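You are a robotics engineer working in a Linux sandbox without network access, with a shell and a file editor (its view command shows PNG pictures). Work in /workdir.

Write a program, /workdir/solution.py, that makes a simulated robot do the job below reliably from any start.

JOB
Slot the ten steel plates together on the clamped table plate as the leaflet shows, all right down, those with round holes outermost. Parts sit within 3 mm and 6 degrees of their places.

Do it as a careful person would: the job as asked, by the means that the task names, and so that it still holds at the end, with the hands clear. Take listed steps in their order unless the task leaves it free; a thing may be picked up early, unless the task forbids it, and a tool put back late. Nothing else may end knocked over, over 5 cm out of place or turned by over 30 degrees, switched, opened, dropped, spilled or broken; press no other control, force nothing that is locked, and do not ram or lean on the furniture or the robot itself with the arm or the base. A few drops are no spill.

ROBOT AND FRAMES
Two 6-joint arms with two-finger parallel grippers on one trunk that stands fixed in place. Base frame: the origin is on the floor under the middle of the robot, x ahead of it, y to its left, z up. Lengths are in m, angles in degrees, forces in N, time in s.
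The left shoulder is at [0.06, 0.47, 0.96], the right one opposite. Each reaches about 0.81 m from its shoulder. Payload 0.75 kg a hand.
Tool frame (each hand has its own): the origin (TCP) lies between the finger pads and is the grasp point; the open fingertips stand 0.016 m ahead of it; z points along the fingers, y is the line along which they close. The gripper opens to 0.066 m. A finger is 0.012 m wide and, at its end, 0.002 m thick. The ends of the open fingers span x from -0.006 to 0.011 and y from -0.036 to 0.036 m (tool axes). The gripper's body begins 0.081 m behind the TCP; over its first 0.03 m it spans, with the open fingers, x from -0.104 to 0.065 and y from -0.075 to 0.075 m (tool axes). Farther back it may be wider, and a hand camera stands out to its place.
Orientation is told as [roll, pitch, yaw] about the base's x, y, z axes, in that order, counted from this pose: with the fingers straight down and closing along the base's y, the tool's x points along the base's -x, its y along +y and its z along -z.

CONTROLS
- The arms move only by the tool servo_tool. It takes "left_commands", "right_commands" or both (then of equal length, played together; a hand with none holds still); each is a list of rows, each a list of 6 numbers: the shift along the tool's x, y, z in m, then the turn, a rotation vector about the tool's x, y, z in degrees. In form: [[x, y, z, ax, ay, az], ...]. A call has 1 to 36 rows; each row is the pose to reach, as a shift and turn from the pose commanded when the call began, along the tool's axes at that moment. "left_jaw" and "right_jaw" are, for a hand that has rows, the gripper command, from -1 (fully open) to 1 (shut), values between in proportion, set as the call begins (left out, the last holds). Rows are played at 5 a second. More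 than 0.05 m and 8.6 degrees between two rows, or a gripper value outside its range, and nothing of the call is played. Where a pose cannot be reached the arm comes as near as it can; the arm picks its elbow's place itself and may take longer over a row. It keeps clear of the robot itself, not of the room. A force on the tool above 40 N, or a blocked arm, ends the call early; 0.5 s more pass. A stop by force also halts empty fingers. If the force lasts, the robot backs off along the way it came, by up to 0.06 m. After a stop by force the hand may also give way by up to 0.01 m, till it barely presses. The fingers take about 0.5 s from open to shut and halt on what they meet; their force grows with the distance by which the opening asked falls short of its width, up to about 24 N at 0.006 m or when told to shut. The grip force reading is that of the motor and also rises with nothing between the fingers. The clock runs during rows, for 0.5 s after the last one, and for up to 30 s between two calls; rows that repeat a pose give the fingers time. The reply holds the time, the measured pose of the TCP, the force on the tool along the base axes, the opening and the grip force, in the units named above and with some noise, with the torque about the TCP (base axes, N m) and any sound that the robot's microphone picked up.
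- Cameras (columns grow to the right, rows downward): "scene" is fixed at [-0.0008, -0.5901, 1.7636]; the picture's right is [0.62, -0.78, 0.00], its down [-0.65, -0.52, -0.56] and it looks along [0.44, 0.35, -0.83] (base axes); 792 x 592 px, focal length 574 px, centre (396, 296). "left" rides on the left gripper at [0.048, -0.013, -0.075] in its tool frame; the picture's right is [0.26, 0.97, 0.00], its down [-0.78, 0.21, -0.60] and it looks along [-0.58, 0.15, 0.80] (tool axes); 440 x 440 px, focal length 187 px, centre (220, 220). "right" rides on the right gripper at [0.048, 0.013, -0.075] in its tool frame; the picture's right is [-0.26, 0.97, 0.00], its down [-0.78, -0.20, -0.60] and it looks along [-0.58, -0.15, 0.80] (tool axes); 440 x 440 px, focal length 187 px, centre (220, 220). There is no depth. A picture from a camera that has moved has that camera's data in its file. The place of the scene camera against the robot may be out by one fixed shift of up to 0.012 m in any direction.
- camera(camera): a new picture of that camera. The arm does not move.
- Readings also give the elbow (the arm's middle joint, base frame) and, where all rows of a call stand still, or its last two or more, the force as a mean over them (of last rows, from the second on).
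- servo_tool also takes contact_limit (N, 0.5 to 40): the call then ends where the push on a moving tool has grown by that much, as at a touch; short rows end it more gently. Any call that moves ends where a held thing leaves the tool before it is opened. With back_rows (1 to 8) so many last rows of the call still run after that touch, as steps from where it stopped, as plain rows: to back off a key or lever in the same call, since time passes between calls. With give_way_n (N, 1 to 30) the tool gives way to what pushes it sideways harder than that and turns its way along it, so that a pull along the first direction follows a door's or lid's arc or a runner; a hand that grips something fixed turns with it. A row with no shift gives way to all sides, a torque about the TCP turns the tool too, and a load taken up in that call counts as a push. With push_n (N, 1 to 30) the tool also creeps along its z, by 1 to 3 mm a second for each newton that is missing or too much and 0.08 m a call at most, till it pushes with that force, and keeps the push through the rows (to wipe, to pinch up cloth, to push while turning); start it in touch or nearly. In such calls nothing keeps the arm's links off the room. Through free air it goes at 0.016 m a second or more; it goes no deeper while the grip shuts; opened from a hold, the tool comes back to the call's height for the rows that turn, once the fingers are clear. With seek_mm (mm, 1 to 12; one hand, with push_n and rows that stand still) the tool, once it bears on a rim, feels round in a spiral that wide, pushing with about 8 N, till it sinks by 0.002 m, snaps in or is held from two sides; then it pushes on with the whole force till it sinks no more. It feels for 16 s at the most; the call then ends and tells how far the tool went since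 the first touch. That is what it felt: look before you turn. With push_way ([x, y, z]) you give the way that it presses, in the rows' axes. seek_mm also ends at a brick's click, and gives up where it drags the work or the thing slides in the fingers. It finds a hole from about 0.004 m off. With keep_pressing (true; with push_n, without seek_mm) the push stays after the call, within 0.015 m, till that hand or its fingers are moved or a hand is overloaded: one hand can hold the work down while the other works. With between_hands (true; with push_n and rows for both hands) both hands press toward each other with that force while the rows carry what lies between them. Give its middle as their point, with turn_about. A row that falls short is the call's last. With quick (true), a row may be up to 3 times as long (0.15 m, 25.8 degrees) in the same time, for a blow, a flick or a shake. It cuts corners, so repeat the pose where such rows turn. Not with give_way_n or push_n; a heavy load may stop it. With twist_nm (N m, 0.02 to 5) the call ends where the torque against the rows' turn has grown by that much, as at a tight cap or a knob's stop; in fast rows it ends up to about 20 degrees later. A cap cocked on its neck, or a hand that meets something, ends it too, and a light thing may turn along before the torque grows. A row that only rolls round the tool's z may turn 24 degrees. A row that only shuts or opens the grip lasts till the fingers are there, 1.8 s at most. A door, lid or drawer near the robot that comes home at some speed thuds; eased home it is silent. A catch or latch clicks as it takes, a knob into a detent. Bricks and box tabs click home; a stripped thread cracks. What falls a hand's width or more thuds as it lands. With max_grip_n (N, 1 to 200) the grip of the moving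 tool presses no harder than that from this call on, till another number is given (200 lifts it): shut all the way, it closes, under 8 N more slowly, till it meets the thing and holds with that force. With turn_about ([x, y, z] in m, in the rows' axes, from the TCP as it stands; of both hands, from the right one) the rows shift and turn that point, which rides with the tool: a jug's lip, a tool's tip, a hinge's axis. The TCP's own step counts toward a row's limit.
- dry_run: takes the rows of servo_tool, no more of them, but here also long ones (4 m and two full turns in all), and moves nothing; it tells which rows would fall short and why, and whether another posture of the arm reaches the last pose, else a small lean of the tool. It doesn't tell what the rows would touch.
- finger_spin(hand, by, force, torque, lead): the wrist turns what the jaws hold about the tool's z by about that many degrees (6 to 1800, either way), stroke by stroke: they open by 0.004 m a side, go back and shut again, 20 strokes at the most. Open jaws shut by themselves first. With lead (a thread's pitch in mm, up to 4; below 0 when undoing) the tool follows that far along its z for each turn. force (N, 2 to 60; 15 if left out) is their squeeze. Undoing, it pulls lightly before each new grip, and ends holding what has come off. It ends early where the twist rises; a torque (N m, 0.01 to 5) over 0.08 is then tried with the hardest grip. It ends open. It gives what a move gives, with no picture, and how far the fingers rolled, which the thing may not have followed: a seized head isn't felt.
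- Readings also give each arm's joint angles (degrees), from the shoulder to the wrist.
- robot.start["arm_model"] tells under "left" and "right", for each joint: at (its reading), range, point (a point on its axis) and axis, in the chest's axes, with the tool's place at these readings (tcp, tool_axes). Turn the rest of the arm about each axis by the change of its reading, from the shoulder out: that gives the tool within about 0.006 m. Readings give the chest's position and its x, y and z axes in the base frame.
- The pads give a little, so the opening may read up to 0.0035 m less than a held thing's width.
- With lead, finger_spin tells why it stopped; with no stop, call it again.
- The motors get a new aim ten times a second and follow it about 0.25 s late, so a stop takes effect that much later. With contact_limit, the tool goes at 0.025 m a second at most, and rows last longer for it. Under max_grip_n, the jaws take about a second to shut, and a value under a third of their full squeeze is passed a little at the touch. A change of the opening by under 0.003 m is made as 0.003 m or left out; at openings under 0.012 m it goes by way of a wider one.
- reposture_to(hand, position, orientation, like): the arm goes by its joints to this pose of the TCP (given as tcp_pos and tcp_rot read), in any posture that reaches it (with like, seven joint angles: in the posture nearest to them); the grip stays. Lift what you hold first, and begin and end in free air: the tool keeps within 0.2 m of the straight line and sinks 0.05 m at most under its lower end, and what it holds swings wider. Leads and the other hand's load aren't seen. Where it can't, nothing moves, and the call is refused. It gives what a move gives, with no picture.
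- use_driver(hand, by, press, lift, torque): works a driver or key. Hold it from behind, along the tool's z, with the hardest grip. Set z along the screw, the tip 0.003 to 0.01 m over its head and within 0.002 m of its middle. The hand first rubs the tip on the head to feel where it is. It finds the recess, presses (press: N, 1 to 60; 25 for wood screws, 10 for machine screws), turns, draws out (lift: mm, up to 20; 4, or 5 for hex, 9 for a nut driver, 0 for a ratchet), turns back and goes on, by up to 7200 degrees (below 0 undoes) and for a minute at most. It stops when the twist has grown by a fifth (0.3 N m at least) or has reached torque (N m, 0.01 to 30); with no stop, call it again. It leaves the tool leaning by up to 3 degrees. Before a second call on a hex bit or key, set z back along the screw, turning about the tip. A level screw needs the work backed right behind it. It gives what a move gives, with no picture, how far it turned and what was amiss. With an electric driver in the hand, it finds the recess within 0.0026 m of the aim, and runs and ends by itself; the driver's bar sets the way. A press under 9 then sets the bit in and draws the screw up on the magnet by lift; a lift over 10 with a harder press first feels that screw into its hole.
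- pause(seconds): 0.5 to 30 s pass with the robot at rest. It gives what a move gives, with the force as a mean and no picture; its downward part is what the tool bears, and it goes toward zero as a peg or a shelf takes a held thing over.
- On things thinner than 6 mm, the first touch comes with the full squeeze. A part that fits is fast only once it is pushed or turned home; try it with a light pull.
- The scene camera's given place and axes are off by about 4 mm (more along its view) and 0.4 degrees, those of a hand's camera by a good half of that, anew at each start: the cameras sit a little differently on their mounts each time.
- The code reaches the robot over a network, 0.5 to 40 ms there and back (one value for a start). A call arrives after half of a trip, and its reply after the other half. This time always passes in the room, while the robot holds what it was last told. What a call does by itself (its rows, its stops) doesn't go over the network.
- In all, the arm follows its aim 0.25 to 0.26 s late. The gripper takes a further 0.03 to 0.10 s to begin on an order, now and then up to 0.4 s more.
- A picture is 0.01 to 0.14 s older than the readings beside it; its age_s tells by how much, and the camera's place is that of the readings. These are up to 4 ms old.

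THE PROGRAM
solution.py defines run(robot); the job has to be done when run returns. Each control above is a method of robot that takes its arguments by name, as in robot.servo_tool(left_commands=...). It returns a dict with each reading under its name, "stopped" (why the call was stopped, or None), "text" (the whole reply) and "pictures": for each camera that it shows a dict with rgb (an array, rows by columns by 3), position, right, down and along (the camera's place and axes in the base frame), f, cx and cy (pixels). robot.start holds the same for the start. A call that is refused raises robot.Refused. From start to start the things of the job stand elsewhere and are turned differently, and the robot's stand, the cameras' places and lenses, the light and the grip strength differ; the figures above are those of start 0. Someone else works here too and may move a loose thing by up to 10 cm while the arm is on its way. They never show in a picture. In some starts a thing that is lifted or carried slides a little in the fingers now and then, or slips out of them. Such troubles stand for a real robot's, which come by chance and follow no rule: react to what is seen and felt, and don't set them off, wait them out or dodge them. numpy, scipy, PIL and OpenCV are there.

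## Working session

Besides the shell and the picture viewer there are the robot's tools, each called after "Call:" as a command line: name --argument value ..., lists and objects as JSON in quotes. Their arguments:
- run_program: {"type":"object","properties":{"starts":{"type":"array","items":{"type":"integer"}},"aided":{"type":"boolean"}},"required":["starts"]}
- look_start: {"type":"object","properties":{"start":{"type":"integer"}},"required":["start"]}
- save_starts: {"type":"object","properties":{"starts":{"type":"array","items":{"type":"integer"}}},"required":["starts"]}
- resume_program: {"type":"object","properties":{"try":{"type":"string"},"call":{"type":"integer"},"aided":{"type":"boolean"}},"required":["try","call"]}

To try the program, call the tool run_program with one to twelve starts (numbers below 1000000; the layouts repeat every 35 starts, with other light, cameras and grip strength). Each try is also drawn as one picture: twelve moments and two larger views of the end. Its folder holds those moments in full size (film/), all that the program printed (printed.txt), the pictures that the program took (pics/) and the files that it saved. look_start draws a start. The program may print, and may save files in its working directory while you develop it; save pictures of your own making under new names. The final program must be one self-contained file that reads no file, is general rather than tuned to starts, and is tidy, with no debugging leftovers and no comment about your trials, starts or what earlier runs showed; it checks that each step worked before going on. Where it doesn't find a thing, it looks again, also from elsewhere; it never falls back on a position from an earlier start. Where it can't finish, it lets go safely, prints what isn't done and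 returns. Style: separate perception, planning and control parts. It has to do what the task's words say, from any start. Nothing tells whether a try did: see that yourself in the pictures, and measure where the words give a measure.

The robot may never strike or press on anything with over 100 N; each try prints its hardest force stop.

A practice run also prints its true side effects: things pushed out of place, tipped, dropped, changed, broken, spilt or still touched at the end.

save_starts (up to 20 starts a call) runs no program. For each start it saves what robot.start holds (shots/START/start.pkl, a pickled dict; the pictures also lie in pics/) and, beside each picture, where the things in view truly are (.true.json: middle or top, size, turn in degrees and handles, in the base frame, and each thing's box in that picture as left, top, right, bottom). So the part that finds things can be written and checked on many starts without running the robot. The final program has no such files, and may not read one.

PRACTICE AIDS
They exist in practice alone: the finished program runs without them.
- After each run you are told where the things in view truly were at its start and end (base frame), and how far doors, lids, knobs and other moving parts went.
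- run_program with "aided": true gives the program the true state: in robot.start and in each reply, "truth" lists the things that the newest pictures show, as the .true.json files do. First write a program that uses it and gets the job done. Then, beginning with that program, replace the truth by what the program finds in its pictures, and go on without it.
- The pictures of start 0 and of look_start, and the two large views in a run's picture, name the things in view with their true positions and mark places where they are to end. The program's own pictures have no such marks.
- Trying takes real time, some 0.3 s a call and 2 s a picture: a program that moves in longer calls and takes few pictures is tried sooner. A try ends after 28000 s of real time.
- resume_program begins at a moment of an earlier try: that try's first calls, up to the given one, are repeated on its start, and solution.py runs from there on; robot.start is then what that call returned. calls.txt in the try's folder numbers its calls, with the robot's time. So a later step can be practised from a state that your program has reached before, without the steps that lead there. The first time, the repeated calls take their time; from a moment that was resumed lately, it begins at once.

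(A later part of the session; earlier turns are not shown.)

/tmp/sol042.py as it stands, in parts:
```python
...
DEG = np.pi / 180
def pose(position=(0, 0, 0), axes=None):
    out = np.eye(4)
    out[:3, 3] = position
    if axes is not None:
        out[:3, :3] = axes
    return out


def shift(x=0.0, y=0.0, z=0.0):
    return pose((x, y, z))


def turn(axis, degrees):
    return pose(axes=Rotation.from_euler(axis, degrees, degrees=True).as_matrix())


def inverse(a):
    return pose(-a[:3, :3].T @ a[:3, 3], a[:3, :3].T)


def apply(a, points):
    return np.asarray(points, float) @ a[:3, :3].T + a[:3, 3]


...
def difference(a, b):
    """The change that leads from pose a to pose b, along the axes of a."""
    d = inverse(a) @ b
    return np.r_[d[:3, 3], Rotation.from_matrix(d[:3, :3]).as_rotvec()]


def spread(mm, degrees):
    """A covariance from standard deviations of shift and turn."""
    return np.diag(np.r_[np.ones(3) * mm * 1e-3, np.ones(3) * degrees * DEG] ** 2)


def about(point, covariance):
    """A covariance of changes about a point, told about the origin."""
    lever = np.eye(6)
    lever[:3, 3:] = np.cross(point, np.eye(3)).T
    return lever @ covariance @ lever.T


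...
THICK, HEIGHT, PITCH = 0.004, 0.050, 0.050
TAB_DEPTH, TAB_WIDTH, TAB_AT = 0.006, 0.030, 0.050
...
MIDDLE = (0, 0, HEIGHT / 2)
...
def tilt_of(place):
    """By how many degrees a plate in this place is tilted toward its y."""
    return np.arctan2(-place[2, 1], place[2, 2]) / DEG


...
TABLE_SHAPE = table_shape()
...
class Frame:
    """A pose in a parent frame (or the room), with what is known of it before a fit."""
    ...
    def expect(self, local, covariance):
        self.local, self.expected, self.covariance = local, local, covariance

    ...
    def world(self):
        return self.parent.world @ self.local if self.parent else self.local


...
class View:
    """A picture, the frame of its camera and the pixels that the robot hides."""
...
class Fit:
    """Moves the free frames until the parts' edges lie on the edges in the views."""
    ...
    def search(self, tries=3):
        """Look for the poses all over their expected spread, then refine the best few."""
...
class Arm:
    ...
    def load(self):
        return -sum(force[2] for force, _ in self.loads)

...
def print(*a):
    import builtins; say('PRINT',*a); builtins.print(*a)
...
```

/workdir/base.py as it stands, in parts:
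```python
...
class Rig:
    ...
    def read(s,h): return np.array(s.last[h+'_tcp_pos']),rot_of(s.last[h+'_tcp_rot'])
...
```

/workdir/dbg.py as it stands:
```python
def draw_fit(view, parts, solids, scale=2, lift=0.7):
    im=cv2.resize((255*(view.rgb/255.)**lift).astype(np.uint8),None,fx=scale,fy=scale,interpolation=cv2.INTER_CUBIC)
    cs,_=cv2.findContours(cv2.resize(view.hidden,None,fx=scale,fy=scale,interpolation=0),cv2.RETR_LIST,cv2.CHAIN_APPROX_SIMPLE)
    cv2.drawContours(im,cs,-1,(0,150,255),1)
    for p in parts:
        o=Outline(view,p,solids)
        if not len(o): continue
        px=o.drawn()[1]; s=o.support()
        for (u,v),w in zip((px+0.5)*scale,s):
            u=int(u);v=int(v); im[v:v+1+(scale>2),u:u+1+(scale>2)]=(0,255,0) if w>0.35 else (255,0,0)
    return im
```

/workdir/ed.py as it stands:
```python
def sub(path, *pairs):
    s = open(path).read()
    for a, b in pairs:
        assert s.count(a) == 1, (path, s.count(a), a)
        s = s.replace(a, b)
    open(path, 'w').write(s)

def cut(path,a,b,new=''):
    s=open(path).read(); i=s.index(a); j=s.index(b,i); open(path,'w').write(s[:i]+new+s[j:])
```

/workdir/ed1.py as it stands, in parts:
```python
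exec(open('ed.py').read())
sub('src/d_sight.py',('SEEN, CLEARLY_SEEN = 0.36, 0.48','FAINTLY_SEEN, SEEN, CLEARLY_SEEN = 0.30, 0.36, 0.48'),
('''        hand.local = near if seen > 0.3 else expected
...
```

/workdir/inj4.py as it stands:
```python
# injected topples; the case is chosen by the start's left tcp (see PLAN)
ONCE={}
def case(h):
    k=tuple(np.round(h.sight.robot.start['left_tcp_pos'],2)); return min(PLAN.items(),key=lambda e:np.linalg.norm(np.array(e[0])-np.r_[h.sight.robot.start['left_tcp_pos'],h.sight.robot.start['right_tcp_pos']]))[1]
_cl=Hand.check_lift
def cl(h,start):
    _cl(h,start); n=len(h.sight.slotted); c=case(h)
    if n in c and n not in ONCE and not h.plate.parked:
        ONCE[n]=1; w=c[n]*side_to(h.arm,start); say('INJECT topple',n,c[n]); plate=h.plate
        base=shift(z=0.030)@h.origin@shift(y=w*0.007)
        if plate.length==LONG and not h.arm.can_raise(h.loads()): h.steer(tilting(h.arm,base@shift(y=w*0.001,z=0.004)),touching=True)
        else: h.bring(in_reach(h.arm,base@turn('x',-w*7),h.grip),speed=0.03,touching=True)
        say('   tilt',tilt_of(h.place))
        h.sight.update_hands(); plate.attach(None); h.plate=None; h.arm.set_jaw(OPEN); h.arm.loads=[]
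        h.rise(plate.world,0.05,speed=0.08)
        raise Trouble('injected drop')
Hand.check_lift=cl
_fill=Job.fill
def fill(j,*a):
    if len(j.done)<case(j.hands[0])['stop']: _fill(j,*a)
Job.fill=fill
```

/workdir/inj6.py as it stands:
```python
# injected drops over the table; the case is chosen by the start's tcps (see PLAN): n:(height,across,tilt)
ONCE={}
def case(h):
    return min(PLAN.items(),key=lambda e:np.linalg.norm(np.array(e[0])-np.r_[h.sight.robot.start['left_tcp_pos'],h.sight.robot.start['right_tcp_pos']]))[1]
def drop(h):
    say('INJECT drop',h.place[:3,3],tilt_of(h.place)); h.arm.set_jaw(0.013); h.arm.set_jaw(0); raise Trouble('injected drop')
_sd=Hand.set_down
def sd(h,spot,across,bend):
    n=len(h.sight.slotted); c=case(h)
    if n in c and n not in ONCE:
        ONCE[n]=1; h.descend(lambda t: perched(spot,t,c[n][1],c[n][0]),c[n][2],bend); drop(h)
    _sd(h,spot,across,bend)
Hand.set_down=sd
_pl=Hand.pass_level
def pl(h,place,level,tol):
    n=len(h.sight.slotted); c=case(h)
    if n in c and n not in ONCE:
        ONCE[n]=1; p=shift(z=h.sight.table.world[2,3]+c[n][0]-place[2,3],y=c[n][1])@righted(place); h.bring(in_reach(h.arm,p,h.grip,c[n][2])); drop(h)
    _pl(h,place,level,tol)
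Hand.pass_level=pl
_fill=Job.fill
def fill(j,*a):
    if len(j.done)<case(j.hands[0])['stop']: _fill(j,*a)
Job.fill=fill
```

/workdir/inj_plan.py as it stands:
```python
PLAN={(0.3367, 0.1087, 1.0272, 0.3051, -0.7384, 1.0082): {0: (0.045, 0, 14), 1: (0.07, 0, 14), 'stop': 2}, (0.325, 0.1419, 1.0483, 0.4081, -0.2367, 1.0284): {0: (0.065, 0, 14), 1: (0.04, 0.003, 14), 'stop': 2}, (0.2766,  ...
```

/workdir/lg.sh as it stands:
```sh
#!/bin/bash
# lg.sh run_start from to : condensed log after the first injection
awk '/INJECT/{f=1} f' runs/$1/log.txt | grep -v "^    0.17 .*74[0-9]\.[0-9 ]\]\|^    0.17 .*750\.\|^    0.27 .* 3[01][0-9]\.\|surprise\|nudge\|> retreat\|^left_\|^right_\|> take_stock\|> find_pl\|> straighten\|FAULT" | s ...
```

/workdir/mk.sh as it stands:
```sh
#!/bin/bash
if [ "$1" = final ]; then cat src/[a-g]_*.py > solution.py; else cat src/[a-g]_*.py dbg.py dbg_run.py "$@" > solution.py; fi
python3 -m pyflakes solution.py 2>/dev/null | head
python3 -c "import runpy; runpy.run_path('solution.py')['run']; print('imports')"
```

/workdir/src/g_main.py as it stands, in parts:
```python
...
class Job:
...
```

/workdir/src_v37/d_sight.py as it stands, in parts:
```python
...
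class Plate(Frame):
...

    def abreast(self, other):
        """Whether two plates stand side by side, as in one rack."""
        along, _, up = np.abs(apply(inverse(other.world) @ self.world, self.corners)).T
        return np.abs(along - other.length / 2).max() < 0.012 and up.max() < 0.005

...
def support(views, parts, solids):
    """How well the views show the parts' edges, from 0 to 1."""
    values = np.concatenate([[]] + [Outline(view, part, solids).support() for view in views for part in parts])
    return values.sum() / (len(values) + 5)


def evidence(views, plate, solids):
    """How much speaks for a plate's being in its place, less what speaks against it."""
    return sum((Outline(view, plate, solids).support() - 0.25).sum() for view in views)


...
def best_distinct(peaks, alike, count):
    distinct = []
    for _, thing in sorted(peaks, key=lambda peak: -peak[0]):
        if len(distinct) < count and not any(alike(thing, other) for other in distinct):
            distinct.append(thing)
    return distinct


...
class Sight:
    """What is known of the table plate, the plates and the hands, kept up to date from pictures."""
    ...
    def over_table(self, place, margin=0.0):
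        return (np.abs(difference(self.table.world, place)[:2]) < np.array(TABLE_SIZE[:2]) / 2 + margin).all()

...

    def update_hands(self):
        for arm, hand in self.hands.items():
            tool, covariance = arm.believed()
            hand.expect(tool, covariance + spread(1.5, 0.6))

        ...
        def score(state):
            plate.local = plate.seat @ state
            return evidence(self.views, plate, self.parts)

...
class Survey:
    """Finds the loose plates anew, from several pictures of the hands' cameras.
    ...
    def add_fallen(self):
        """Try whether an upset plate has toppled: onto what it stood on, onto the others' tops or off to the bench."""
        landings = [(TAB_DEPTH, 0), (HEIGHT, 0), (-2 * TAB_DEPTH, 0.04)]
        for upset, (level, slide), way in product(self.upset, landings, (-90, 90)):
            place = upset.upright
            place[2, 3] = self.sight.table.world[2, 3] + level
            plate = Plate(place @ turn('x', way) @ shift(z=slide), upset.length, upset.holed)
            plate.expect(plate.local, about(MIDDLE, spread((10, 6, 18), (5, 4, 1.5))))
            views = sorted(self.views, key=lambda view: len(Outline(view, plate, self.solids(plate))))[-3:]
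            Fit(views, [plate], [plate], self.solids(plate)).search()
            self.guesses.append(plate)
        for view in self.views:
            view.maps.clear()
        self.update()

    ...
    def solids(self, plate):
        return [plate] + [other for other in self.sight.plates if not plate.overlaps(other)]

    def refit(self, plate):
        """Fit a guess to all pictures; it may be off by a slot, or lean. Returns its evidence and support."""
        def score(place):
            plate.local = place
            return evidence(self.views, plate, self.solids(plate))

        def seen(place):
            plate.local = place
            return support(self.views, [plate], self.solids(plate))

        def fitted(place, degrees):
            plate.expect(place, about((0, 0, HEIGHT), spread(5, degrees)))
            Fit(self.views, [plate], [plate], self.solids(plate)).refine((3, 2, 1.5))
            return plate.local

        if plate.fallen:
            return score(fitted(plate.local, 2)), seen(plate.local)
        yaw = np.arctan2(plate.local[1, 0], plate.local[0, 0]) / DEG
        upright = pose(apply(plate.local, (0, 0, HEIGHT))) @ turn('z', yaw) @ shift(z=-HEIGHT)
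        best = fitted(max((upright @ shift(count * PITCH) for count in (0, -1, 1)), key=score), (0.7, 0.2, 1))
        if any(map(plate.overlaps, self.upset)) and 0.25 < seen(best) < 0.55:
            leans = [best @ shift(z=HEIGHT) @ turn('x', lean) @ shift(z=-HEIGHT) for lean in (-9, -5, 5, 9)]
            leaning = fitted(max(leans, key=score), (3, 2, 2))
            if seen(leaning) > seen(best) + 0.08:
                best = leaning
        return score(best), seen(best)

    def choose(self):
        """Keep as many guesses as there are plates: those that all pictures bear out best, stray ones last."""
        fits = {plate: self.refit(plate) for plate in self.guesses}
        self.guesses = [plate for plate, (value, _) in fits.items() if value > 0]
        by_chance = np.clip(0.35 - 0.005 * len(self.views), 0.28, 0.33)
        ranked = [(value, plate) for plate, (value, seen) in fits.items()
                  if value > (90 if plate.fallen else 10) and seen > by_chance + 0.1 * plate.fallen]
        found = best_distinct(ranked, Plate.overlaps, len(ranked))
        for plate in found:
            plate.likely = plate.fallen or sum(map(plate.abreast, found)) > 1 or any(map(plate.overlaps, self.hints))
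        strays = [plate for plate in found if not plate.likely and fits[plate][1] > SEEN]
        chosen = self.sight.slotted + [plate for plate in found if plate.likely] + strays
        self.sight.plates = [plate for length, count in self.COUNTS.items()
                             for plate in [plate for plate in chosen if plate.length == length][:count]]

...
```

```bash
cd /workdir && cat > t40.py <<'EOF'
import time
exec(open('off.py').read())
def survey(f):
    o=pickle.load(open(f,'rb'))
    def P(d):
        p=Plate(d['world'],d['length'],d['holed']); p.likely=d['likely']; p.seat=d['seat']; p.expected,p.covariance=d['fr'][1:]; return p
    s=Sight.__new__(Sight); s.table=Frame(o['table'],shape=TABLE_SHAPE); s.slotted=[P(d) for d in o['slotted']]
    v=Survey.__new__(Survey); v.sight=s; v.guesses=[P(d) for d in o['guesses']]; v.hints=[P(d) for d in o['hints']]; v.upset=[P(d) for d in o['upset']]
    s.plates=s.slotted+[v.guesses[k] for k in o['loose']]; v.views=[]
    for w in o['views']:
        h=Frame(w['hand'][0]); h.expected,h.covariance=w['hand'][1:]; x=View(w['pic'],Frame(w['cam'],h)); x.hidden=w['hidden']; v.views.append(x)
    return v
def show(v):
    s=v.sight
    for p in v.guesses:
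        if p.fallen:
            W=pose((0.58,0.005,0.754))@inverse(s.table.world)@p.world
            print('  ','CHOSEN' if p in s.plates else '      ',(apply(W,MIDDLE)*1000).round(1),'yaw %.1f tilt %.1f'%(np.arctan2(W[1,0],W[0,0])/DEG,tilt_of(W)),'ev %.0f sup %.2f'%(evidence(v.views,p,v.solids(p)),support(v.views,[p],v.solids(p))))
if __name__=='__main__':
  for f in sys.argv[1:]:
    v=survey(f); t=time.time(); print(f,[u.world[:3,3].round(3) for u in v.upset]); v.add_fallen(); print('time %.0f'%(time.time()-t)); show(v)
EOF
python3 - <<'EOF'
exec(open('ed.py').read())
cut('src/d_sight.py','        landings = [(TAB_DEPTH, 0)','            plate.expect(plate.local, about(MIDDLE, spread((10, 6, 18)','''        landings = [(TAB_DEPTH, 0, 0), (HEIGHT, 0, 0), (-2 * TAB_DEPTH, 0.04, 0)]
        landings += [(TAB_DEPTH, 0.025, skew) for skew in (-18, -9, 9, 18)]
        places = best_distinct([(0, upset) for upset in self.upset], Plate.matches, len(self.upset))
        for upset, (level, slide, skew), way in product(places, landings, (-90, 90)):
            place = upset.upright @ turn('z', skew)
            place[2, 3] = self.sight.table.world[2, 3] + level
            plate = Plate(place @ turn('x', way) @ shift(z=slide), upset.length, upset.holed)
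''')
sub('src/d_sight.py',("""            Fit(views, [plate], [plate], self.solids(plate)).search()
            self.guesses.append(plate)
        for view in self.views:""","""            Fit(views, [plate], [plate], self.solids(plate)).search()
            self.guesses.append(plate)
        for view in self.views:"""),
("""        self.guesses = [plate for plate, (value, _) in fits.items() if value > 0]
""","""        fits = {plate: fit for plate, fit in fits.items() if not any(map(plate.pierces, self.sight.slotted))}
        self.guesses = [plate for plate, (value, _) in fits.items() if value > 0]
"""),
("""    def abreast(self, other):""","""    def pierces(self, other):
        \"\"\"Whether this plate would lie right through a standing one.\"\"\"
        along, across, up = apply(inverse(other.world) @ self.world, MIDDLE)
        return self.fallen and abs(along) < other.length / 2 and abs(across) < 0.015 and up < HEIGHT - 0.015

    def abreast(self, other):"""))
EOF
OMP_NUM_THREADS=1 python3 t40.py sv/042_start1_218.pkl sv/042_start1_71.pkl > /tmp/a.txt & OMP_NUM_THREADS=1 python3 t40.py sv/042_start19_156.pkl sv/042_start5_162.pkl sv/042_start2_71.pkl; wait; cat /tmp/a.txt
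```

```text
sv/042_start19_156.pkl [array([0.61, 0.3 , 0.75]), array([ 0.66, -0.  ,  0.75]), array([0.66, 0.07, 0.81])]
time 21
          [637.5   2.6 753.8] yaw 90.1 tilt 88.3 ev 34 sup 0.32
          [691.5   4.2 742.1] yaw 91.6 tilt -107.4 ev 73 sup 0.32
          [624.9   6.6 801.4] yaw 90.0 tilt 87.4 ev 28 sup 0.27
          [676.6   2.4 807.1] yaw 88.9 tilt -91.0 ev 16 sup 0.27
          [581.8   5.1 749.3] yaw 89.9 tilt 86.8 ev 78 sup 0.51
          [698.    6.2 737.3] yaw 93.8 tilt -105.5 ev 44 sup 0.30
          [623.9  -0.5 765.4] yaw 90.5 tilt 100.1 ev 49 sup 0.32
          [726.8  -5.2 747.6] yaw 85.3 tilt -90.2 ev 12 sup 0.26
          [629.7   3.  757.3] yaw 93.4 tilt 92.8 ev 18 sup 0.28
   CHOSEN [631.6  82.4 760.2] yaw 90.2 tilt 90.0 ev 259 sup 0.58
          [631.2  82.1 759.2] yaw 90.5 tilt -85.6 ev 101 sup 0.37
          [625.3  82.3 771.7] yaw 87.6 tilt 91.3 ev 110 sup 0.35
          [583.6  71.6 744.6] yaw 90.4 tilt 90.6 ev -1 sup 0.25
          [686.1  72.1 748.1] yaw 88.1 tilt -106.5 ev 93 sup 0.36
          [630.   82.3 761.3] yaw 89.4 tilt 90.3 ev 241 sup 0.55
          [631.6  82.4 760.2] yaw 90.3 tilt 90.1 ev 259 sup 0.58
          [683.5  52.2 751.3] yaw 86.1 tilt -110.3 ev 123 sup 0.37
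          [629.3  78.2 757.7] yaw 91.5 tilt 102.2 ev 22 sup 0.28
          [685.1  83.6 749.2] yaw 87.2 tilt -106.2 ev 101 sup 0.37
sv/042_start5_162.pkl [array([0.61, 0.31, 0.74]), array([0.66, 0.  , 0.75]), array([0.66, 0.07, 0.78])]
time 23
          [634.2 -24.5 758.9] yaw 90.9 tilt 89.1 ev 68 sup 0.33
          [658.8   2.1 754.1] yaw 90.3 tilt -87.2 ev 31 sup 0.28
          [623.3   7.3 794.1] yaw 90.0 tilt 70.8 ev 103 sup 0.32
          [680.9  13.8 802.3] yaw 85.0 tilt -81.2 ev 12 sup 0.26
          [576.1   1.9 756.2] yaw 90.9 tilt 86.3 ev 203 sup 0.45
          [625.6  24.6 762.9] yaw 87.7 tilt 92.2 ev 60 sup 0.31
          [695.5  -1.  751.1] yaw 88.3 tilt -88.5 ev 41 sup 0.28
   CHOSEN [632.3  75.1 760.2] yaw 91.1 tilt 90.0 ev 380 sup 0.63
          [631.9  75.2 759.1] yaw 91.2 tilt -85.6 ev 199 sup 0.42
          [630.3  75.  765.3] yaw 90.4 tilt 89.7 ev 199 sup 0.44
          [653.2  82.8 797.6] yaw 89.4 tilt -100.8 ev 26 sup 0.27
          [632.1  75.1 757.2] yaw 91.4 tilt 99.5 ev 205 sup 0.46
          [691.3  80.3 743.9] yaw 82.3 tilt -99.9 ev 79 sup 0.32
          [625.6  74.8 763.6] yaw 88.0 tilt 94.6 ev 201 sup 0.42
          [698.8  64.8 751.1] yaw 75.5 tilt -114.3 ev 38 sup 0.28
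          [632.4  75.1 760.1] yaw 91.1 tilt 90.0 ev 384 sup 0.63
          [704.5  62.7 749.7] yaw 79.5 tilt -119.9 ev 31 sup 0.28
          [632.4  75.2 760.1] yaw 91.1 tilt 90.0 ev 378 sup 0.62
          [691.3  85.  752.2] yaw 91.3 tilt -93.5 ev 22 sup 0.26
          [626.8  75.1 760. ] yaw 93.8 tilt 94.0 ev 51 sup 0.30
sv/042_start2_71.pkl [array([0.66, 0.31, 0.74]), array([0.61, 0.  , 0.75]), array([0.61, 0.  , 0.83])]
time 22
          [593.7 310.  772. ] yaw 89.5 tilt 90.9 ev 42 sup 0.30
          [601.1 325.6 755.6] yaw 90.4 tilt 86.8 ev 37 sup 0.30
          [599.8 327.9 758.7] yaw 89.7 tilt 88.2 ev 50 sup 0.31
          [599.9 327.8 759. ] yaw 89.7 tilt 89.1 ev 49 sup 0.31
          [574.9  20.8 756.1] yaw 75.7 tilt 90.7 ev 184 sup 0.44
   CHOSEN [562.6 -27.7 755.9] yaw 75.7 tilt 90.3 ev 384 sup 0.71
          [692.2   8.7 751.1] yaw 92.4 tilt -93.4 ev 83 sup 0.33
          [574.9  20.7 756.2] yaw 75.8 tilt 90.7 ev 186 sup 0.44
          [562.6 -27.7 755.9] yaw 75.7 tilt 90.3 ev 385 sup 0.71
          [698.5  -0.8 746.5] yaw 90.2 tilt -92.8 ev 62 sup 0.31
          [562.6 -28.  754.2] yaw 75.8 tilt 94.7 ev 245 sup 0.55
          [692.    9.6 751.3] yaw 92.4 tilt -93.4 ev 89 sup 0.33
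          [692.3  13.3 751.1] yaw 92.6 tilt -93.3 ev 79 sup 0.33
sv/042_start1_218.pkl [array([0.51, 0.3 , 0.74]), array([ 0.56, -0.  ,  0.75]), array([ 0.56, -0.01,  0.82])]
time 18
          [596.8 313.4 757.8] yaw 90.7 tilt -97.1 ev 7 sup 0.27
          [582.9   6.5 801.2] yaw 89.2 tilt -90.1 ev 21 sup 0.27
          [627.6   4.7 750.7] yaw 90.0 tilt -102.1 ev 104 sup 0.46
          [624.9   0.6 760.9] yaw 89.6 tilt -84.6 ev 43 sup 0.31
          [492.1 -15.  759.8] yaw 108.5 tilt 86.1 ev 173 sup 0.73
          [629.4   8.7 756.8] yaw 90.2 tilt -74.6 ev 52 sup 0.32
   CHOSEN [492.1 -15.  759.7] yaw 108.5 tilt 86.3 ev 172 sup 0.73
sv/042_start1_71.pkl [array([0.66, 0.3 , 0.74]), array([ 0.61, -0.  ,  0.75]), array([ 0.61, -0.  ,  0.8 ])]
time 18
          [598.3 325.1 763.8] yaw 89.7 tilt 94.1 ev 32 sup 0.29
          [599.9 324.4 757.9] yaw 90.3 tilt 88.3 ev 37 sup 0.30
          [600.8 328.8 759. ] yaw 90.1 tilt 96.1 ev 25 sup 0.28
          [599.9 328.4 759.2] yaw 90.1 tilt 91.3 ev 32 sup 0.29
   CHOSEN [550.7   3.5 756.5] yaw 93.6 tilt 90.9 ev 438 sup 0.66
          [682.    0.7 757.5] yaw 92.0 tilt -87.5 ev 11 sup 0.26
          [594.4   4.6 820.2] yaw 89.3 tilt 72.3 ev 6 sup 0.26
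          [645.2  -5.  809. ] yaw 90.0 tilt -101.2 ev 38 sup 0.29
          [550.7   3.4 756.5] yaw 93.7 tilt 90.9 ev 436 sup 0.66
          [694.7   7.  750.6] yaw 87.2 tilt -91.2 ev 65 sup 0.31
          [547.2  53.3 757. ] yaw 93.7 tilt 91.2 ev 181 sup 0.43
          [689.  -25.2 755.9] yaw 85.4 tilt -90.7 ev 33 sup 0.28
          [550.7   3.5 756.6] yaw 93.6 tilt 90.9 ev 433 sup 0.66
          [688.1   2.2 756.2] yaw 85.0 tilt -92.9 ev 83 sup 0.33
          [550.7   3.4 756.5] yaw 93.6 tilt 90.9 ev 437 sup 0.66
          [684.7  19.4 756.9] yaw 94.7 tilt -92.5 ev 4 sup 0.25
          [550.8   2.9 756. ] yaw 93.7 tilt 92.5 ev 379 sup 0.62
          [692.9  19.7 751.2] yaw 99.0 tilt -91.4 ev 22 sup 0.27
```

```bash
cd /workdir && python3 - <<'EOF'
exec(open('ed.py').read())
cut('src/d_sight.py','    def pierces(self, other):','    def abreast(self, other):')
sub('src/d_sight.py',
("""        fits = {plate: fit for plate, fit in fits.items() if not any(map(plate.pierces, self.sight.slotted))}
""","""        fits = {plate: fit for plate, fit in fits.items() if not (plate.fallen and self.sight.taken_up(plate.world))}
"""),
("""    def update_hands(self):""","""    def taken_up(self, place):
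        \"\"\"Whether a plate that lay in this place would be inside the table plate or a slotted one.\"\"\"
        middle = place @ pose(MIDDLE)
        offsets = [np.abs(difference(plate.world, middle)[:3]) / (plate.length / 2, 0.015, 0.035)
                   for plate in self.slotted]
        sunk = self.over_table(middle) and difference(self.table.world, middle)[2] < -0.001
        return sunk or any(offset.max() < 1 for offset in offsets)

    def update_hands(self):"""),
("""        if plate.fallen:
            return score(fitted(plate.local, 2)), seen(plate.local)
""","""        def in_step(place):
            return max((place @ shift(count * PITCH) for count in (0, -1, 1)), key=score)

        if plate.fallen:
            return score(fitted(in_step(plate.local), 2)), seen(plate.local)
"""),
("""        best = fitted(max((upright @ shift(count * PITCH) for count in (0, -1, 1)), key=score), (0.7, 0.2, 1))
""","""        best = fitted(in_step(upright), (0.7, 0.2, 1))
"""))
EOF
(OMP_NUM_THREADS=1 python3 t40.py sv/042_start1_218.pkl sv/042_start1_71.pkl > /tmp/a.txt & OMP_NUM_THREADS=1 python3 t40.py sv/042_start19_156.pkl sv/042_start5_162.pkl sv/042_start2_71.pkl; wait; cat /tmp/a.txt) | grep -v "sup 0.[23]"; cat plan.py
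```

```text
sv/042_start19_156.pkl [array([0.61, 0.3 , 0.75]), array([ 0.66, -0.  ,  0.75]), array([0.66, 0.07, 0.81])]
time 25
          [689.9  54.5 745.4] yaw 92.0 tilt -107.7 ev 136 sup 0.40
   CHOSEN [631.6  82.4 760.2] yaw 90.2 tilt 90.0 ev 259 sup 0.58
          [630.   82.3 761.3] yaw 89.4 tilt 90.3 ev 241 sup 0.55
          [631.6  82.4 760.2] yaw 90.3 tilt 90.1 ev 259 sup 0.58
sv/042_start5_162.pkl [array([0.61, 0.31, 0.74]), array([0.66, 0.  , 0.75]), array([0.66, 0.07, 0.78])]
time 29
          [632.3  75.1 760.2] yaw 91.1 tilt 90.0 ev 385 sup 0.63
          [576.1   1.9 756.2] yaw 90.9 tilt 86.3 ev 203 sup 0.45
          [627.1  74.6 762.7] yaw 88.1 tilt 91.8 ev 197 sup 0.43
   CHOSEN [632.3  75.1 760.2] yaw 91.1 tilt 90.0 ev 380 sup 0.63
          [631.9  75.2 759.1] yaw 91.2 tilt -85.6 ev 199 sup 0.42
          [630.3  75.  765.3] yaw 90.4 tilt 89.7 ev 199 sup 0.44
          [632.1  75.1 757.2] yaw 91.4 tilt 99.5 ev 205 sup 0.46
          [625.6  74.8 763.6] yaw 88.0 tilt 94.6 ev 201 sup 0.42
          [632.4  75.1 760.1] yaw 91.1 tilt 90.0 ev 384 sup 0.63
          [632.4  75.2 760.1] yaw 91.1 tilt 90.0 ev 378 sup 0.62
sv/042_start2_71.pkl [array([0.66, 0.31, 0.74]), array([0.61, 0.  , 0.75]), array([0.61, 0.  , 0.83])]
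time 22
   CHOSEN [562.6 -27.7 755.9] yaw 75.7 tilt 90.3 ev 384 sup 0.71
          [562.6 -27.7 755.9] yaw 75.7 tilt 90.4 ev 384 sup 0.71
          [562.6 -27.7 755.9] yaw 75.7 tilt 90.4 ev 384 sup 0.71
          [562.6 -27.7 755.9] yaw 75.7 tilt 90.3 ev 383 sup 0.71
          [562.6 -28.  754.2] yaw 75.8 tilt 94.7 ev 243 sup 0.54
sv/042_start1_218.pkl [array([0.51, 0.3 , 0.74]), array([ 0.56, -0.  ,  0.75]), array([ 0.56, -0.01,  0.82])]
time 19
          [492.1 -15.  759.8] yaw 108.5 tilt 86.1 ev 173 sup 0.73
   CHOSEN [492.1 -15.  759.7] yaw 108.5 tilt 86.3 ev 172 sup 0.73
sv/042_start1_71.pkl [array([0.66, 0.3 , 0.74]), array([ 0.61, -0.  ,  0.75]), array([ 0.61, -0.  ,  0.8 ])]
time 21
   CHOSEN [550.7   3.5 756.5] yaw 93.6 tilt 90.9 ev 438 sup 0.66
          [550.7   3.4 756.5] yaw 93.7 tilt 90.9 ev 436 sup 0.66
          [550.6   3.4 756.6] yaw 93.7 tilt 90.9 ev 435 sup 0.66
          [550.7   3.5 756.6] yaw 93.6 tilt 90.9 ev 433 sup 0.66
          [550.7   3.4 756.5] yaw 93.6 tilt 90.9 ev 437 sup 0.66
          [550.8   2.9 756. ] yaw 93.7 tilt 92.5 ev 379 sup 0.62
import pickle,sys
P=eval(sys.argv[1]); out={}
for n,c in P.items():
    s=pickle.load(open('shots/%d/start.pkl'%n,'rb')); out[tuple(s['left_tcp_pos'])+tuple(s['right_tcp_pos'])]=c
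open('inj_plan.py','w').write('PLAN=%r\n'%out); print(out)
```

```bash
cd /workdir && python3 - <<'EOF'
a=open('inj6.py').read().replace("if n in c and n not in ONCE:","if isinstance(c.get(n),tuple) and n not in ONCE:")
b=open('inj4.py').read(); b=b[b.index('_cl=Hand'):b.index('_fill=Job.fill')].replace("if n in c and n not in ONCE","if isinstance(c.get(n),int) and n not in ONCE")
open('inj7.py','w').write(a+b)
EOF
python3 plan.py "{1:{1:(0.07,0,14),'stop':2},5:{2:(0.03,0,14),'stop':4},19:{2:(0.05,0,14),'stop':3},10:{3:(0.02,0,14),'stop':4},7:{0:1,'stop':2},22:{1:-1,2:1,'stop':3},25:{4:1,5:-1,'stop':6}}" >/dev/null; ./mk.sh inj_plan.py inj7.py; cp -r src src_v38
```

```text
imports
```

Call:
run_program --starts '[1,5,19,10,7,22,25]' --aided true

```text
start 1: the program ran to its end; ended at 484 s after 224 calls; force stops 0; side effects: none; picture: runs/043_start1/film.png
truly, at the start (base frame, m): long holed plate middle [0.606, 0.31, 0.77], turned -90.0 degrees; long plain rib middle [0.502, 0.31, 0.77], turned -90.0 degrees; long plain rib middle [0.658, 0.31, 0.77], turned -90.0 degrees; long holed plate middle [0.554, 0.31, 0.77], turned -90.0 degrees; short holed plate middle [0.58, -0.277, 0.773], turned 0.0 degrees; short plain rib middle [0.58, -0.185, 0.773], turned 0.0 degrees; short plain rib middle [0.58, -0.231, 0.773], turned 0.0 degrees; short plain rib middle [0.58, -0.323, 0.773], turned 0.0 degrees; short plain rib middle [0.58, -0.415, 0.773], turned 0.0 degrees; short holed plate middle [0.58, -0.369, 0.773], turned 0.0 degrees; green tray middle [0.6, -0.625, 0.757], turned -90.0 degrees
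truly, at the end (base frame, m): long holed plate middle [0.606, 0.31, 0.77], turned -90.0 degrees; long plain rib middle [0.555, 0.005, 0.776], turned 90.0 degrees; long plain rib middle [0.605, 0.005, 0.776], turned -90.0 degrees; long holed plate middle [0.554, 0.31, 0.77], turned -90.0 degrees; short holed plate middle [0.58, -0.277, 0.773], turned 0.0 degrees; short plain rib middle [0.58, -0.185, 0.773], turned 0.0 degrees; short plain rib middle [0.58, -0.231, 0.773], turned 0.0 degrees; short plain rib middle [0.58, -0.323, 0.773], turned 0.0 degrees; short plain rib middle [0.58, -0.415, 0.773], turned 0.0 degrees; short holed plate middle [0.58, -0.369, 0.773], turned 0.0 degrees
Looking again, since injected drop
Not done: 8 plates are not slotted in, and 0 are not right down.

start 5: the program ran to its end; ended at 1051 s after 415 calls; force stops 1, the hardest at 40 N; side effects: none; picture: runs/043_start5/film.png
truly, at the start (base frame, m): long holed plate middle [0.606, 0.31, 0.77], turned -90.0 degrees; long plain rib middle [0.502, 0.31, 0.77], turned -90.0 degrees; long plain rib middle [0.658, 0.31, 0.77], turned -90.0 degrees; long holed plate middle [0.554, 0.31, 0.77], turned -90.0 degrees; short holed plate middle [0.58, -0.277, 0.773], turned 0.0 degrees; short plain rib middle [0.58, -0.185, 0.773], turned 0.0 degrees; short plain rib middle [0.58, -0.231, 0.773], turned 0.0 degrees; short plain rib middle [0.58, -0.323, 0.773], turned 0.0 degrees; short plain rib middle [0.58, -0.415, 0.773], turned 0.0 degrees; short holed plate middle [0.58, -0.369, 0.773], turned 0.0 degrees; green tray middle [0.6, -0.625, 0.757], turned -90.0 degrees
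truly, at the end (base frame, m): long holed plate middle [0.668, -0.065, 0.776], turned 96.0 degrees; long plain rib middle [0.555, 0.005, 0.776], turned -90.0 degrees; long plain rib middle [0.605, 0.005, 0.776], turned -90.0 degrees; long holed plate middle [0.552, 0.31, 0.77], turned -90.0 degrees; short holed plate middle [0.58, -0.277, 0.773], turned 0.0 degrees; short plain rib middle [0.58, -0.187, 0.773], turned 0.0 degrees; short plain rib middle [0.58, -0.231, 0.773], turned 0.0 degrees; short plain rib middle [0.58, -0.323, 0.773], turned 0.0 degrees; short plain rib middle [0.58, -0.415, 0.773], turned 0.0 degrees; short holed plate middle [0.58, -0.369, 0.773], turned 0.0 degrees
Looking again, since injected drop
Looking again, since the left arm was stopped: stopped in row 4 (left hand): the force on the tool passed its limit at 40 N (the readings are from after the stop); the commanded pose is now the measured one
Looking again, since a long plate got away from the fingers
Looking again, since a fallen plate is hemmed in or out of reach
Looking again, since a fallen plate is hemmed in or out of reach
Giving up, since a fallen plate is hemmed in or out of reach
Not done: 8 plates are not slotted in, and 0 are not right down.

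start 19: the program ran to its end; ended at 628 s after 250 calls; force stops 0; side effects: none; picture: runs/043_start19/film.png
truly, at the start (base frame, m): long holed plate middle [0.606, 0.31, 0.77], turned -90.0 degrees; long plain rib middle [0.502, 0.31, 0.77], turned -90.0 degrees; long plain rib middle [0.658, 0.31, 0.77], turned -90.0 degrees; long holed plate middle [0.554, 0.31, 0.77], turned -90.0 degrees; short holed plate middle [0.58, -0.277, 0.773], turned 0.0 degrees; short plain rib middle [0.58, -0.185, 0.773], turned 0.0 degrees; short plain rib middle [0.58, -0.231, 0.773], turned 0.0 degrees; short plain rib middle [0.58, -0.323, 0.773], turned 0.0 degrees; short plain rib middle [0.58, -0.415, 0.773], turned 0.0 degrees; short holed plate middle [0.58, -0.369, 0.773], turned 0.0 degrees
truly, at the end (base frame, m): long holed plate middle [0.692, 0.088, 0.755], turned -93.0 degrees; long plain rib middle [0.555, 0.006, 0.776], turned -90.0 degrees; long plain rib middle [0.605, 0.006, 0.776], turned -90.0 degrees; long holed plate middle [0.655, 0.006, 0.776], turned -90.0 degrees; short holed plate middle [0.58, -0.277, 0.773], turned 0.0 degrees; short plain rib middle [0.58, -0.185, 0.773], turned 0.0 degrees; short plain rib middle [0.58, -0.231, 0.773], turned 0.0 degrees; short plain rib middle [0.58, -0.323, 0.773], turned 0.0 degrees; short plain rib middle [0.58, -0.415, 0.773], turned 0.0 degrees; short holed plate middle [0.58, -0.369, 0.773], turned 0.0 degrees; red tray middle [0.48, 0.67, 0.752], turned -90.0 degrees
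Looking again, since injected drop
Not done: 7 plates are not slotted in, and 0 are not right down.

start 10: the program ran to its end; ended at 1158 s after 324 calls; force stops 0; side effects: none; picture: runs/043_start10/film.png
truly, at the start (base frame, m): long holed plate middle [0.606, 0.31, 0.77], turned -90.0 degrees; long plain rib middle [0.502, 0.31, 0.77], turned -90.0 degrees; long plain rib middle [0.658, 0.31, 0.77], turned -90.0 degrees; long holed plate middle [0.554, 0.31, 0.77], turned -90.0 degrees; short holed plate middle [0.58, -0.277, 0.773], turned 0.0 degrees; short plain rib middle [0.58, -0.185, 0.773], turned 0.0 degrees; short plain rib middle [0.58, -0.231, 0.773], turned 0.0 degrees; short plain rib middle [0.58, -0.323, 0.773], turned 0.0 degrees; short plain rib middle [0.58, -0.415, 0.773], turned 0.0 degrees; short holed plate middle [0.58, -0.369, 0.773], turned 0.0 degrees; green tray middle [0.6, -0.625, 0.757], turned -90.0 degrees
truly, at the end (base frame, m): long holed plate middle [0.655, 0.005, 0.776], turned -90.0 degrees; long plain rib middle [0.555, 0.005, 0.776], turned -90.0 degrees; long plain rib middle [0.605, 0.005, 0.776], turned -90.0 degrees; long holed plate middle [0.427, 0.006, 0.742], turned -90.0 degrees; short holed plate middle [0.58, -0.277, 0.773], turned 0.0 degrees; short plain rib middle [0.58, -0.185, 0.773], turned 0.0 degrees; short plain rib middle [0.58, -0.231, 0.773], turned 0.0 degrees; short plain rib middle [0.58, -0.323, 0.773], turned 0.0 degrees; short plain rib middle [0.58, -0.415, 0.773], turned 0.0 degrees; short holed plate middle [0.58, -0.369, 0.773], turned 0.0 degrees; green tray middle [0.6, -0.625, 0.757], turned -90.0 degrees
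Looking again, since injected drop
Giving up, since the next plate is not found
Not done: 7 plates are not slotted in, and 0 are not right down.

start 7: the program ran to its end; ended at 380 s after 158 calls; force stops 0; side effects: none; picture: runs/043_start7/film.png
truly, at the start (base frame, m): long holed plate middle [0.606, 0.31, 0.77], turned -90.0 degrees; long plain rib middle [0.502, 0.31, 0.77], turned -90.0 degrees; long plain rib middle [0.658, 0.31, 0.77], turned -90.0 degrees; long holed plate middle [0.554, 0.31, 0.77], turned -90.0 degrees; short holed plate middle [0.58, -0.277, 0.773], turned 0.0 degrees; short plain rib middle [0.58, -0.185, 0.773], turned 0.0 degrees; short plain rib middle [0.58, -0.231, 0.773], turned 0.0 degrees; short plain rib middle [0.58, -0.323, 0.773], turned 0.0 degrees; short plain rib middle [0.58, -0.415, 0.773], turned 0.0 degrees; short holed plate middle [0.58, -0.369, 0.773], turned 0.0 degrees
truly, at the end (base frame, m): long holed plate middle [0.606, 0.31, 0.77], turned -90.0 degrees; long plain rib middle [0.555, 0.006, 0.776], turned -90.0 degrees; long plain rib middle [0.605, 0.006, 0.776], turned -90.0 degrees; long holed plate middle [0.554, 0.31, 0.77], turned -90.0 degrees; short holed plate middle [0.58, -0.277, 0.773], turned 0.0 degrees; short plain rib middle [0.58, -0.185, 0.773], turned 0.0 degrees; short plain rib middle [0.58, -0.231, 0.773], turned 0.0 degrees; short plain rib middle [0.58, -0.323, 0.773], turned 0.0 degrees; short plain rib middle [0.58, -0.415, 0.773], turned 0.0 degrees; short holed plate middle [0.58, -0.369, 0.773], turned 0.0 degrees
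Looking again, since injected drop
Not done: 8 plates are not slotted in, and 0 are not right down.

start 22: the program ran to its end; ended at 652 s after 235 calls; force stops 0; side effects: none; picture: runs/043_start22/film.png
truly, at the start (base frame, m): long holed plate middle [0.606, 0.31, 0.77], turned -90.0 degrees; long plain rib middle [0.502, 0.31, 0.77], turned -90.0 degrees; long plain rib middle [0.658, 0.31, 0.77], turned -90.0 degrees; long holed plate middle [0.554, 0.31, 0.77], turned -90.0 degrees; short holed plate middle [0.58, -0.277, 0.773], turned 0.0 degrees; short plain rib middle [0.58, -0.185, 0.773], turned 0.0 degrees; short plain rib middle [0.58, -0.231, 0.773], turned 0.0 degrees; short plain rib middle [0.58, -0.323, 0.773], turned 0.0 degrees; short plain rib middle [0.58, -0.415, 0.773], turned 0.0 degrees; short holed plate middle [0.58, -0.369, 0.773], turned 0.0 degrees
truly, at the end (base frame, m): long holed plate middle [0.606, 0.31, 0.77], turned -90.0 degrees; long plain rib middle [0.523, 0.308, 0.762], turned -90.0 degrees; long plain rib middle [0.605, 0.005, 0.776], turned -90.0 degrees; long holed plate middle [0.553, 0.31, 0.77], turned -90.0 degrees; short holed plate middle [0.58, -0.277, 0.773], turned 0.0 degrees; short plain rib middle [0.58, -0.185, 0.773], turned 0.0 degrees; short plain rib middle [0.58, -0.231, 0.773], turned 0.0 degrees; short plain rib middle [0.58, -0.323, 0.773], turned 0.0 degrees; short plain rib middle [0.58, -0.415, 0.773], turned 0.0 degrees; short holed plate middle [0.58, -0.369, 0.773], turned 0.0 degrees
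Looking again, since injected drop
Looking again, since a fallen plate is hemmed in or out of reach
Looking again, since a fallen plate is hemmed in or out of reach
Looking again, since a fallen plate is hemmed in or out of reach
Looking again, since a fallen plate is hemmed in or out of reach
Giving up, since a fallen plate is hemmed in or out of reach
Not done: 9 plates are not slotted in, and 0 are not right down.

start 25: the program ran to its end; ended at 892 s after 449 calls; force stops 5, the hardest at 40 N; side effects: blanket tray was pushed out of place; picture: runs/043_start25/film.png
truly, at the start (base frame, m): long holed plate middle [0.606, 0.31, 0.77], turned -90.0 degrees; long plain rib middle [0.502, 0.31, 0.77], turned -90.0 degrees; long plain rib middle [0.658, 0.31, 0.77], turned -90.0 degrees; long holed plate middle [0.554, 0.31, 0.77], turned -90.0 degrees; short holed plate middle [0.58, -0.277, 0.773], turned 0.0 degrees; short plain rib middle [0.58, -0.185, 0.773], turned 0.0 degrees; short plain rib middle [0.58, -0.231, 0.773], turned 0.0 degrees; short plain rib middle [0.58, -0.323, 0.773], turned 0.0 degrees; short plain rib middle [0.58, -0.415, 0.773], turned 0.0 degrees; short holed plate middle [0.58, -0.369, 0.773], turned 0.0 degrees; green tray middle [0.6, -0.625, 0.757], turned -90.0 degrees
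truly, at the end (base frame, m): long holed plate middle [0.655, 0.005, 0.776], turned -90.0 degrees; long plain rib middle [0.555, 0.005, 0.776], turned -90.0 degrees; long plain rib middle [0.605, 0.005, 0.776], turned -90.0 degrees; long holed plate middle [0.505, 0.005, 0.776], turned -90.0 degrees; short holed plate middle [0.58, -0.277, 0.773], turned 0.0 degrees; short plain rib middle [0.58, -0.185, 0.773], turned 0.0 degrees; short plain rib middle [0.58, -0.231, 0.773], turned 0.0 degrees; short plain rib middle [0.58, -0.323, 0.773], turned 0.0 degrees; short plain rib middle [0.579, -0.462, 0.742], turned 4.0 degrees; short holed plate middle [0.58, -0.369, 0.773], turned 0.0 degrees
Looking again, since injected drop
Looking again, since the right arm was stopped: stopped in row 8 (right hand): the force on the tool passed its limit at 40 N (the readings are from after the stop); the commanded pose is now the measured one
Looking again, since the right arm was stopped: stopped in row 8 (right hand): the force on the tool passed its limit at 40 N (the readings are from after the stop); the commanded pose is now the measured one
Looking again, since the right arm was stopped: stopped in row 8 (right hand): the force on the tool passed its limit at 40 N (the readings are from after the stop); the commanded pose is now the measured one
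Looking again, since the right arm was stopped: stopped in row 8 (right hand): the force on the tool passed its limit at 40 N (the readings are from after the stop); the commanded pose is now the measured one
Giving up, since the right arm was stopped: stopped in row 8 (right hand): the force on the tool passed its limit at 40 N (the readings are from after the stop); the commanded pose is now the measured one
Not done: 6 plates are not slotted in, and 0 are not right down.
```

```bash
cd /workdir && ./lg.sh 043_start25 1 50; echo; ./lg.sh 043_start22 1 16
```

```text
INJECT topple 4 1
   go r [ 2.2  2.8  1.3  0.2 -0.4 -3. ] q [   5.   24.  111.    4.   19. -173.] F [9.3, 1.9, -6.7] w 0.0037
   tilt -7.081645886228614
   go r [ 0.3 -2.  -1.4 -0.3  2.3 -3.2] q [   6.   18.  106.   -1.   31. -165.] F [-1.7, 1.3, -5.4] w 0.0656
PRINT Looking again, since injected drop
   go r [ 0.3 -2.1  0.1 -0.2  2.1 -3.1] q [   6.   17.  103.   -3.   37. -160.] F [-0.3, -0.6, -6.0] w 0.0656
SURVEY False table [  3.7   7.5 -29.1   0.    0.    0. ]
SURVEY True table [  3.7   7.5 -29.1   0.    0.    0. ]
=== plate [ 0.58 -0.43  0.71] to [ 0.58 -0.06  0.72] call 294
> pick_up c294
> reach_for c294
   go r [ 1.3 -0.4  5.6  0.  -0.7 -0.2] q [ 1. 46. 70. -1. 65. -1.] F [2.9, 1.0, 13.7] w 0.0654
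      plate moved [ 0.5 -0.4 -0.3 -0.1  0.   0.1] sup [0.74] ERR [-0.9 -0.3  2.9] yaw -0.2 tilt 87.1/90
   go r [ 7.5  0.7 24.4 -0.  -2.4 -0.4] q [ 1. 46. 70. -1. 64.  0.] F [-20.3, 0.5, 26.4] w 0.0654
      plate moved [-0.3  0.2  0.1 -0.1  0.1 -0.1] sup [0.76] ERR [-0.6 -0.3  2.6] yaw -0.3 tilt 87.2/90
   STOPPED call 299 time_s: 552.3
PRINT Looking again, since the right arm was stopped: stopped in row 8 (right hand): the force on the tool passed its limit at 40 N (the readings are 
   go r [-1.5 -0.5 -3.6 -0.4  0.6  0.1] q [ 2. 39. 64. -2. 76.  0.] F [-1.2, -0.1, -4.7] w 0.0656
SURVEY True table [  3.7   7.5 -29.1   0.    0.    0. ]
SURVEY True table [  3.7   7.5 -29.1   0.    0.    0. ]
=== plate [ 0.58 -0.43  0.71] to [ 0.58 -0.06  0.72] call 331
> pick_up c331
> reach_for c331
   go r [-1.9 -0.2  5.4 -0.  -0.2 -0.4] q [ 1. 46. 70. -1. 66. -0.] F [-9.8, 1.2, 13.8] w 0.0654
      plate moved [-0.  -0.3 -0.3 -0.1  0.1  0.1] sup [0.69] ERR [-0.2 -0.4  2.5] yaw -0.1 tilt 87.1/90
   go r [ 6.8 -0.6 24.7 -0.1 -2.1 -0.7] q [ 1. 47. 69. -2. 65.  1.] F [-19.2, -0.8, 26.5] w 0.0655
      plate moved [ 0.2  0.  -0.1 -0.1  0.1 -0. ] sup [0.76] ERR [-0.4 -0.3  2.4] yaw -0.3 tilt 87.1/90
   STOPPED call 336 time_s: 637.8
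PRINT Looking again, since the right arm was stopped: stopped in row 8 (right hand): the force on the tool passed its limit at 40 N (the readings are 
   go r [-1.6 -0.9  0.  -0.2  0.5 -0.1] q [ 1. 39. 63. -2. 77.  0.] F [0.7, -0.5, -4.3] w 0.0656
SURVEY True table [  3.7   7.5 -29.1   0.    0.    0. ]
SURVEY True table [  3.7   7.5 -29.1   0.    0.    0. ]
=== plate [ 0.58 -0.43  0.71] to [ 0.58 -0.06  0.72] call 368
> pick_up c368
> reach_for c368
   go r [ 2.1  1.2  5.3  0.1 -0.4 -0.4] q [ 1. 47. 69. -1. 67.  0.] F [-2.8, 0.0, 11.6] w 0.0654
      plate moved [ 0.5 -0.5 -0.6 -0.1  0.   0.2] sup [0.74] ERR [-0.4 -0.3  2.5] yaw -0.1 tilt 87.1/90
   go r [ 9.6 -0.3 24.3 -0.1 -2.2 -0.7] q [ 1. 47. 69. -2. 65.  1.] F [-1.8, 0.4, 29.4] w 0.0653
      plate moved [-0.2  0.1  0.1 -0.1  0.2 -0.2] sup [0.76] ERR [-0.3 -0.5  2.4] yaw -0.3 tilt 87.2/90
   STOPPED call 373 time_s: 724.5
PRINT Looking again, since the right arm was stopped: stopped in row 8 (right hand): the force on the tool passed its limit at 40 N (the readings are 
   go r [ 1.  -0.1 -0.  -0.1  0.2 -0.1] q [ 1. 40. 62. -1. 77.  0.] F [1.1, 0.1, -4.6] w 0.0656
SURVEY True table [  3.7   7.5 -29.1   0.    0.    0. ]
SURVEY True table [  3.7   7.5 -29.1   0.    0.    0. ]
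=== plate [ 0.58 -0.43  0.71] to [ 0.58 -0.06  0.72] call 405
> pick_up c405
> reach_for c405
   go r [ 1.8  0.5  5.7 -0.  -0.3 -0.2] q [ 1. 47. 69. -1. 67. -0.] F [-2.5, 1.2, 16.4] w 0.0654
      plate moved [ 0.5 -0.6 -0.5 -0.1  0.1  0.1] sup [0.74] ERR [-0.4 -0.5  2.1] yaw -0.1 tilt 87.6/90
   go r [ 9.  -0.9 24.6 -0.1 -2.2 -0.6] q [ 1. 47. 69. -2. 65.  0.] F [-0.2, 0.5, 33.0] w 0.0652

INJECT topple 1 -1
   go l [-0.7  0.7 -1.1 -0.1  0.3 -0.1] q [ 5. 37. 87. 33. 66. 76.] F [-11.9, 0.9, -2.3] w 0.0037
   tilt -7.369816573953428
   go l [-1.1  0.8 -0.8  0.1  0.  -0.1] q [ 5. 32. 85. 31. 71. 80.] F [-0.6, -0.3, -5.5] w 0.066
PRINT Looking again, since injected drop
   go l [-0.8  0.  -1.9 -0.1 -0.  -0.2] q [ 5. 30. 84. 30. 74. 82.] F [1.1, -0.2, -5.3] w 0.066
SURVEY False table [ -7.2  -0.2 -11.8   0.    0.    0.1]
    0.27 False STRAY [ 631.6 -470.9  740.1] yaw 179.8 holes 0.10 [0.   0.   0.   0.   0.23 0.71 0.14]
SURVEY True table [ -7.2  -0.2 -11.8   0.    0.    0.1]
=== plate [0.49 0.31 0.75] to [0.55 0.   0.74] call 115
PRINT Looking again, since a fallen plate is hemmed in or out of reach
SURVEY True table [ -7.2  -0.2 -11.8   0.    0.    0.1]
SURVEY True table [ -7.2  -0.2 -11.8   0.    0.    0.1]
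=== plate [0.49 0.31 0.75] to [0.55 0.   0.74] call 145
PRINT Looking again, since a fallen plate is hemmed in or out of reach
SURVEY True table [ -7.2  -0.2 -11.8   0.    0.    0.1]
```

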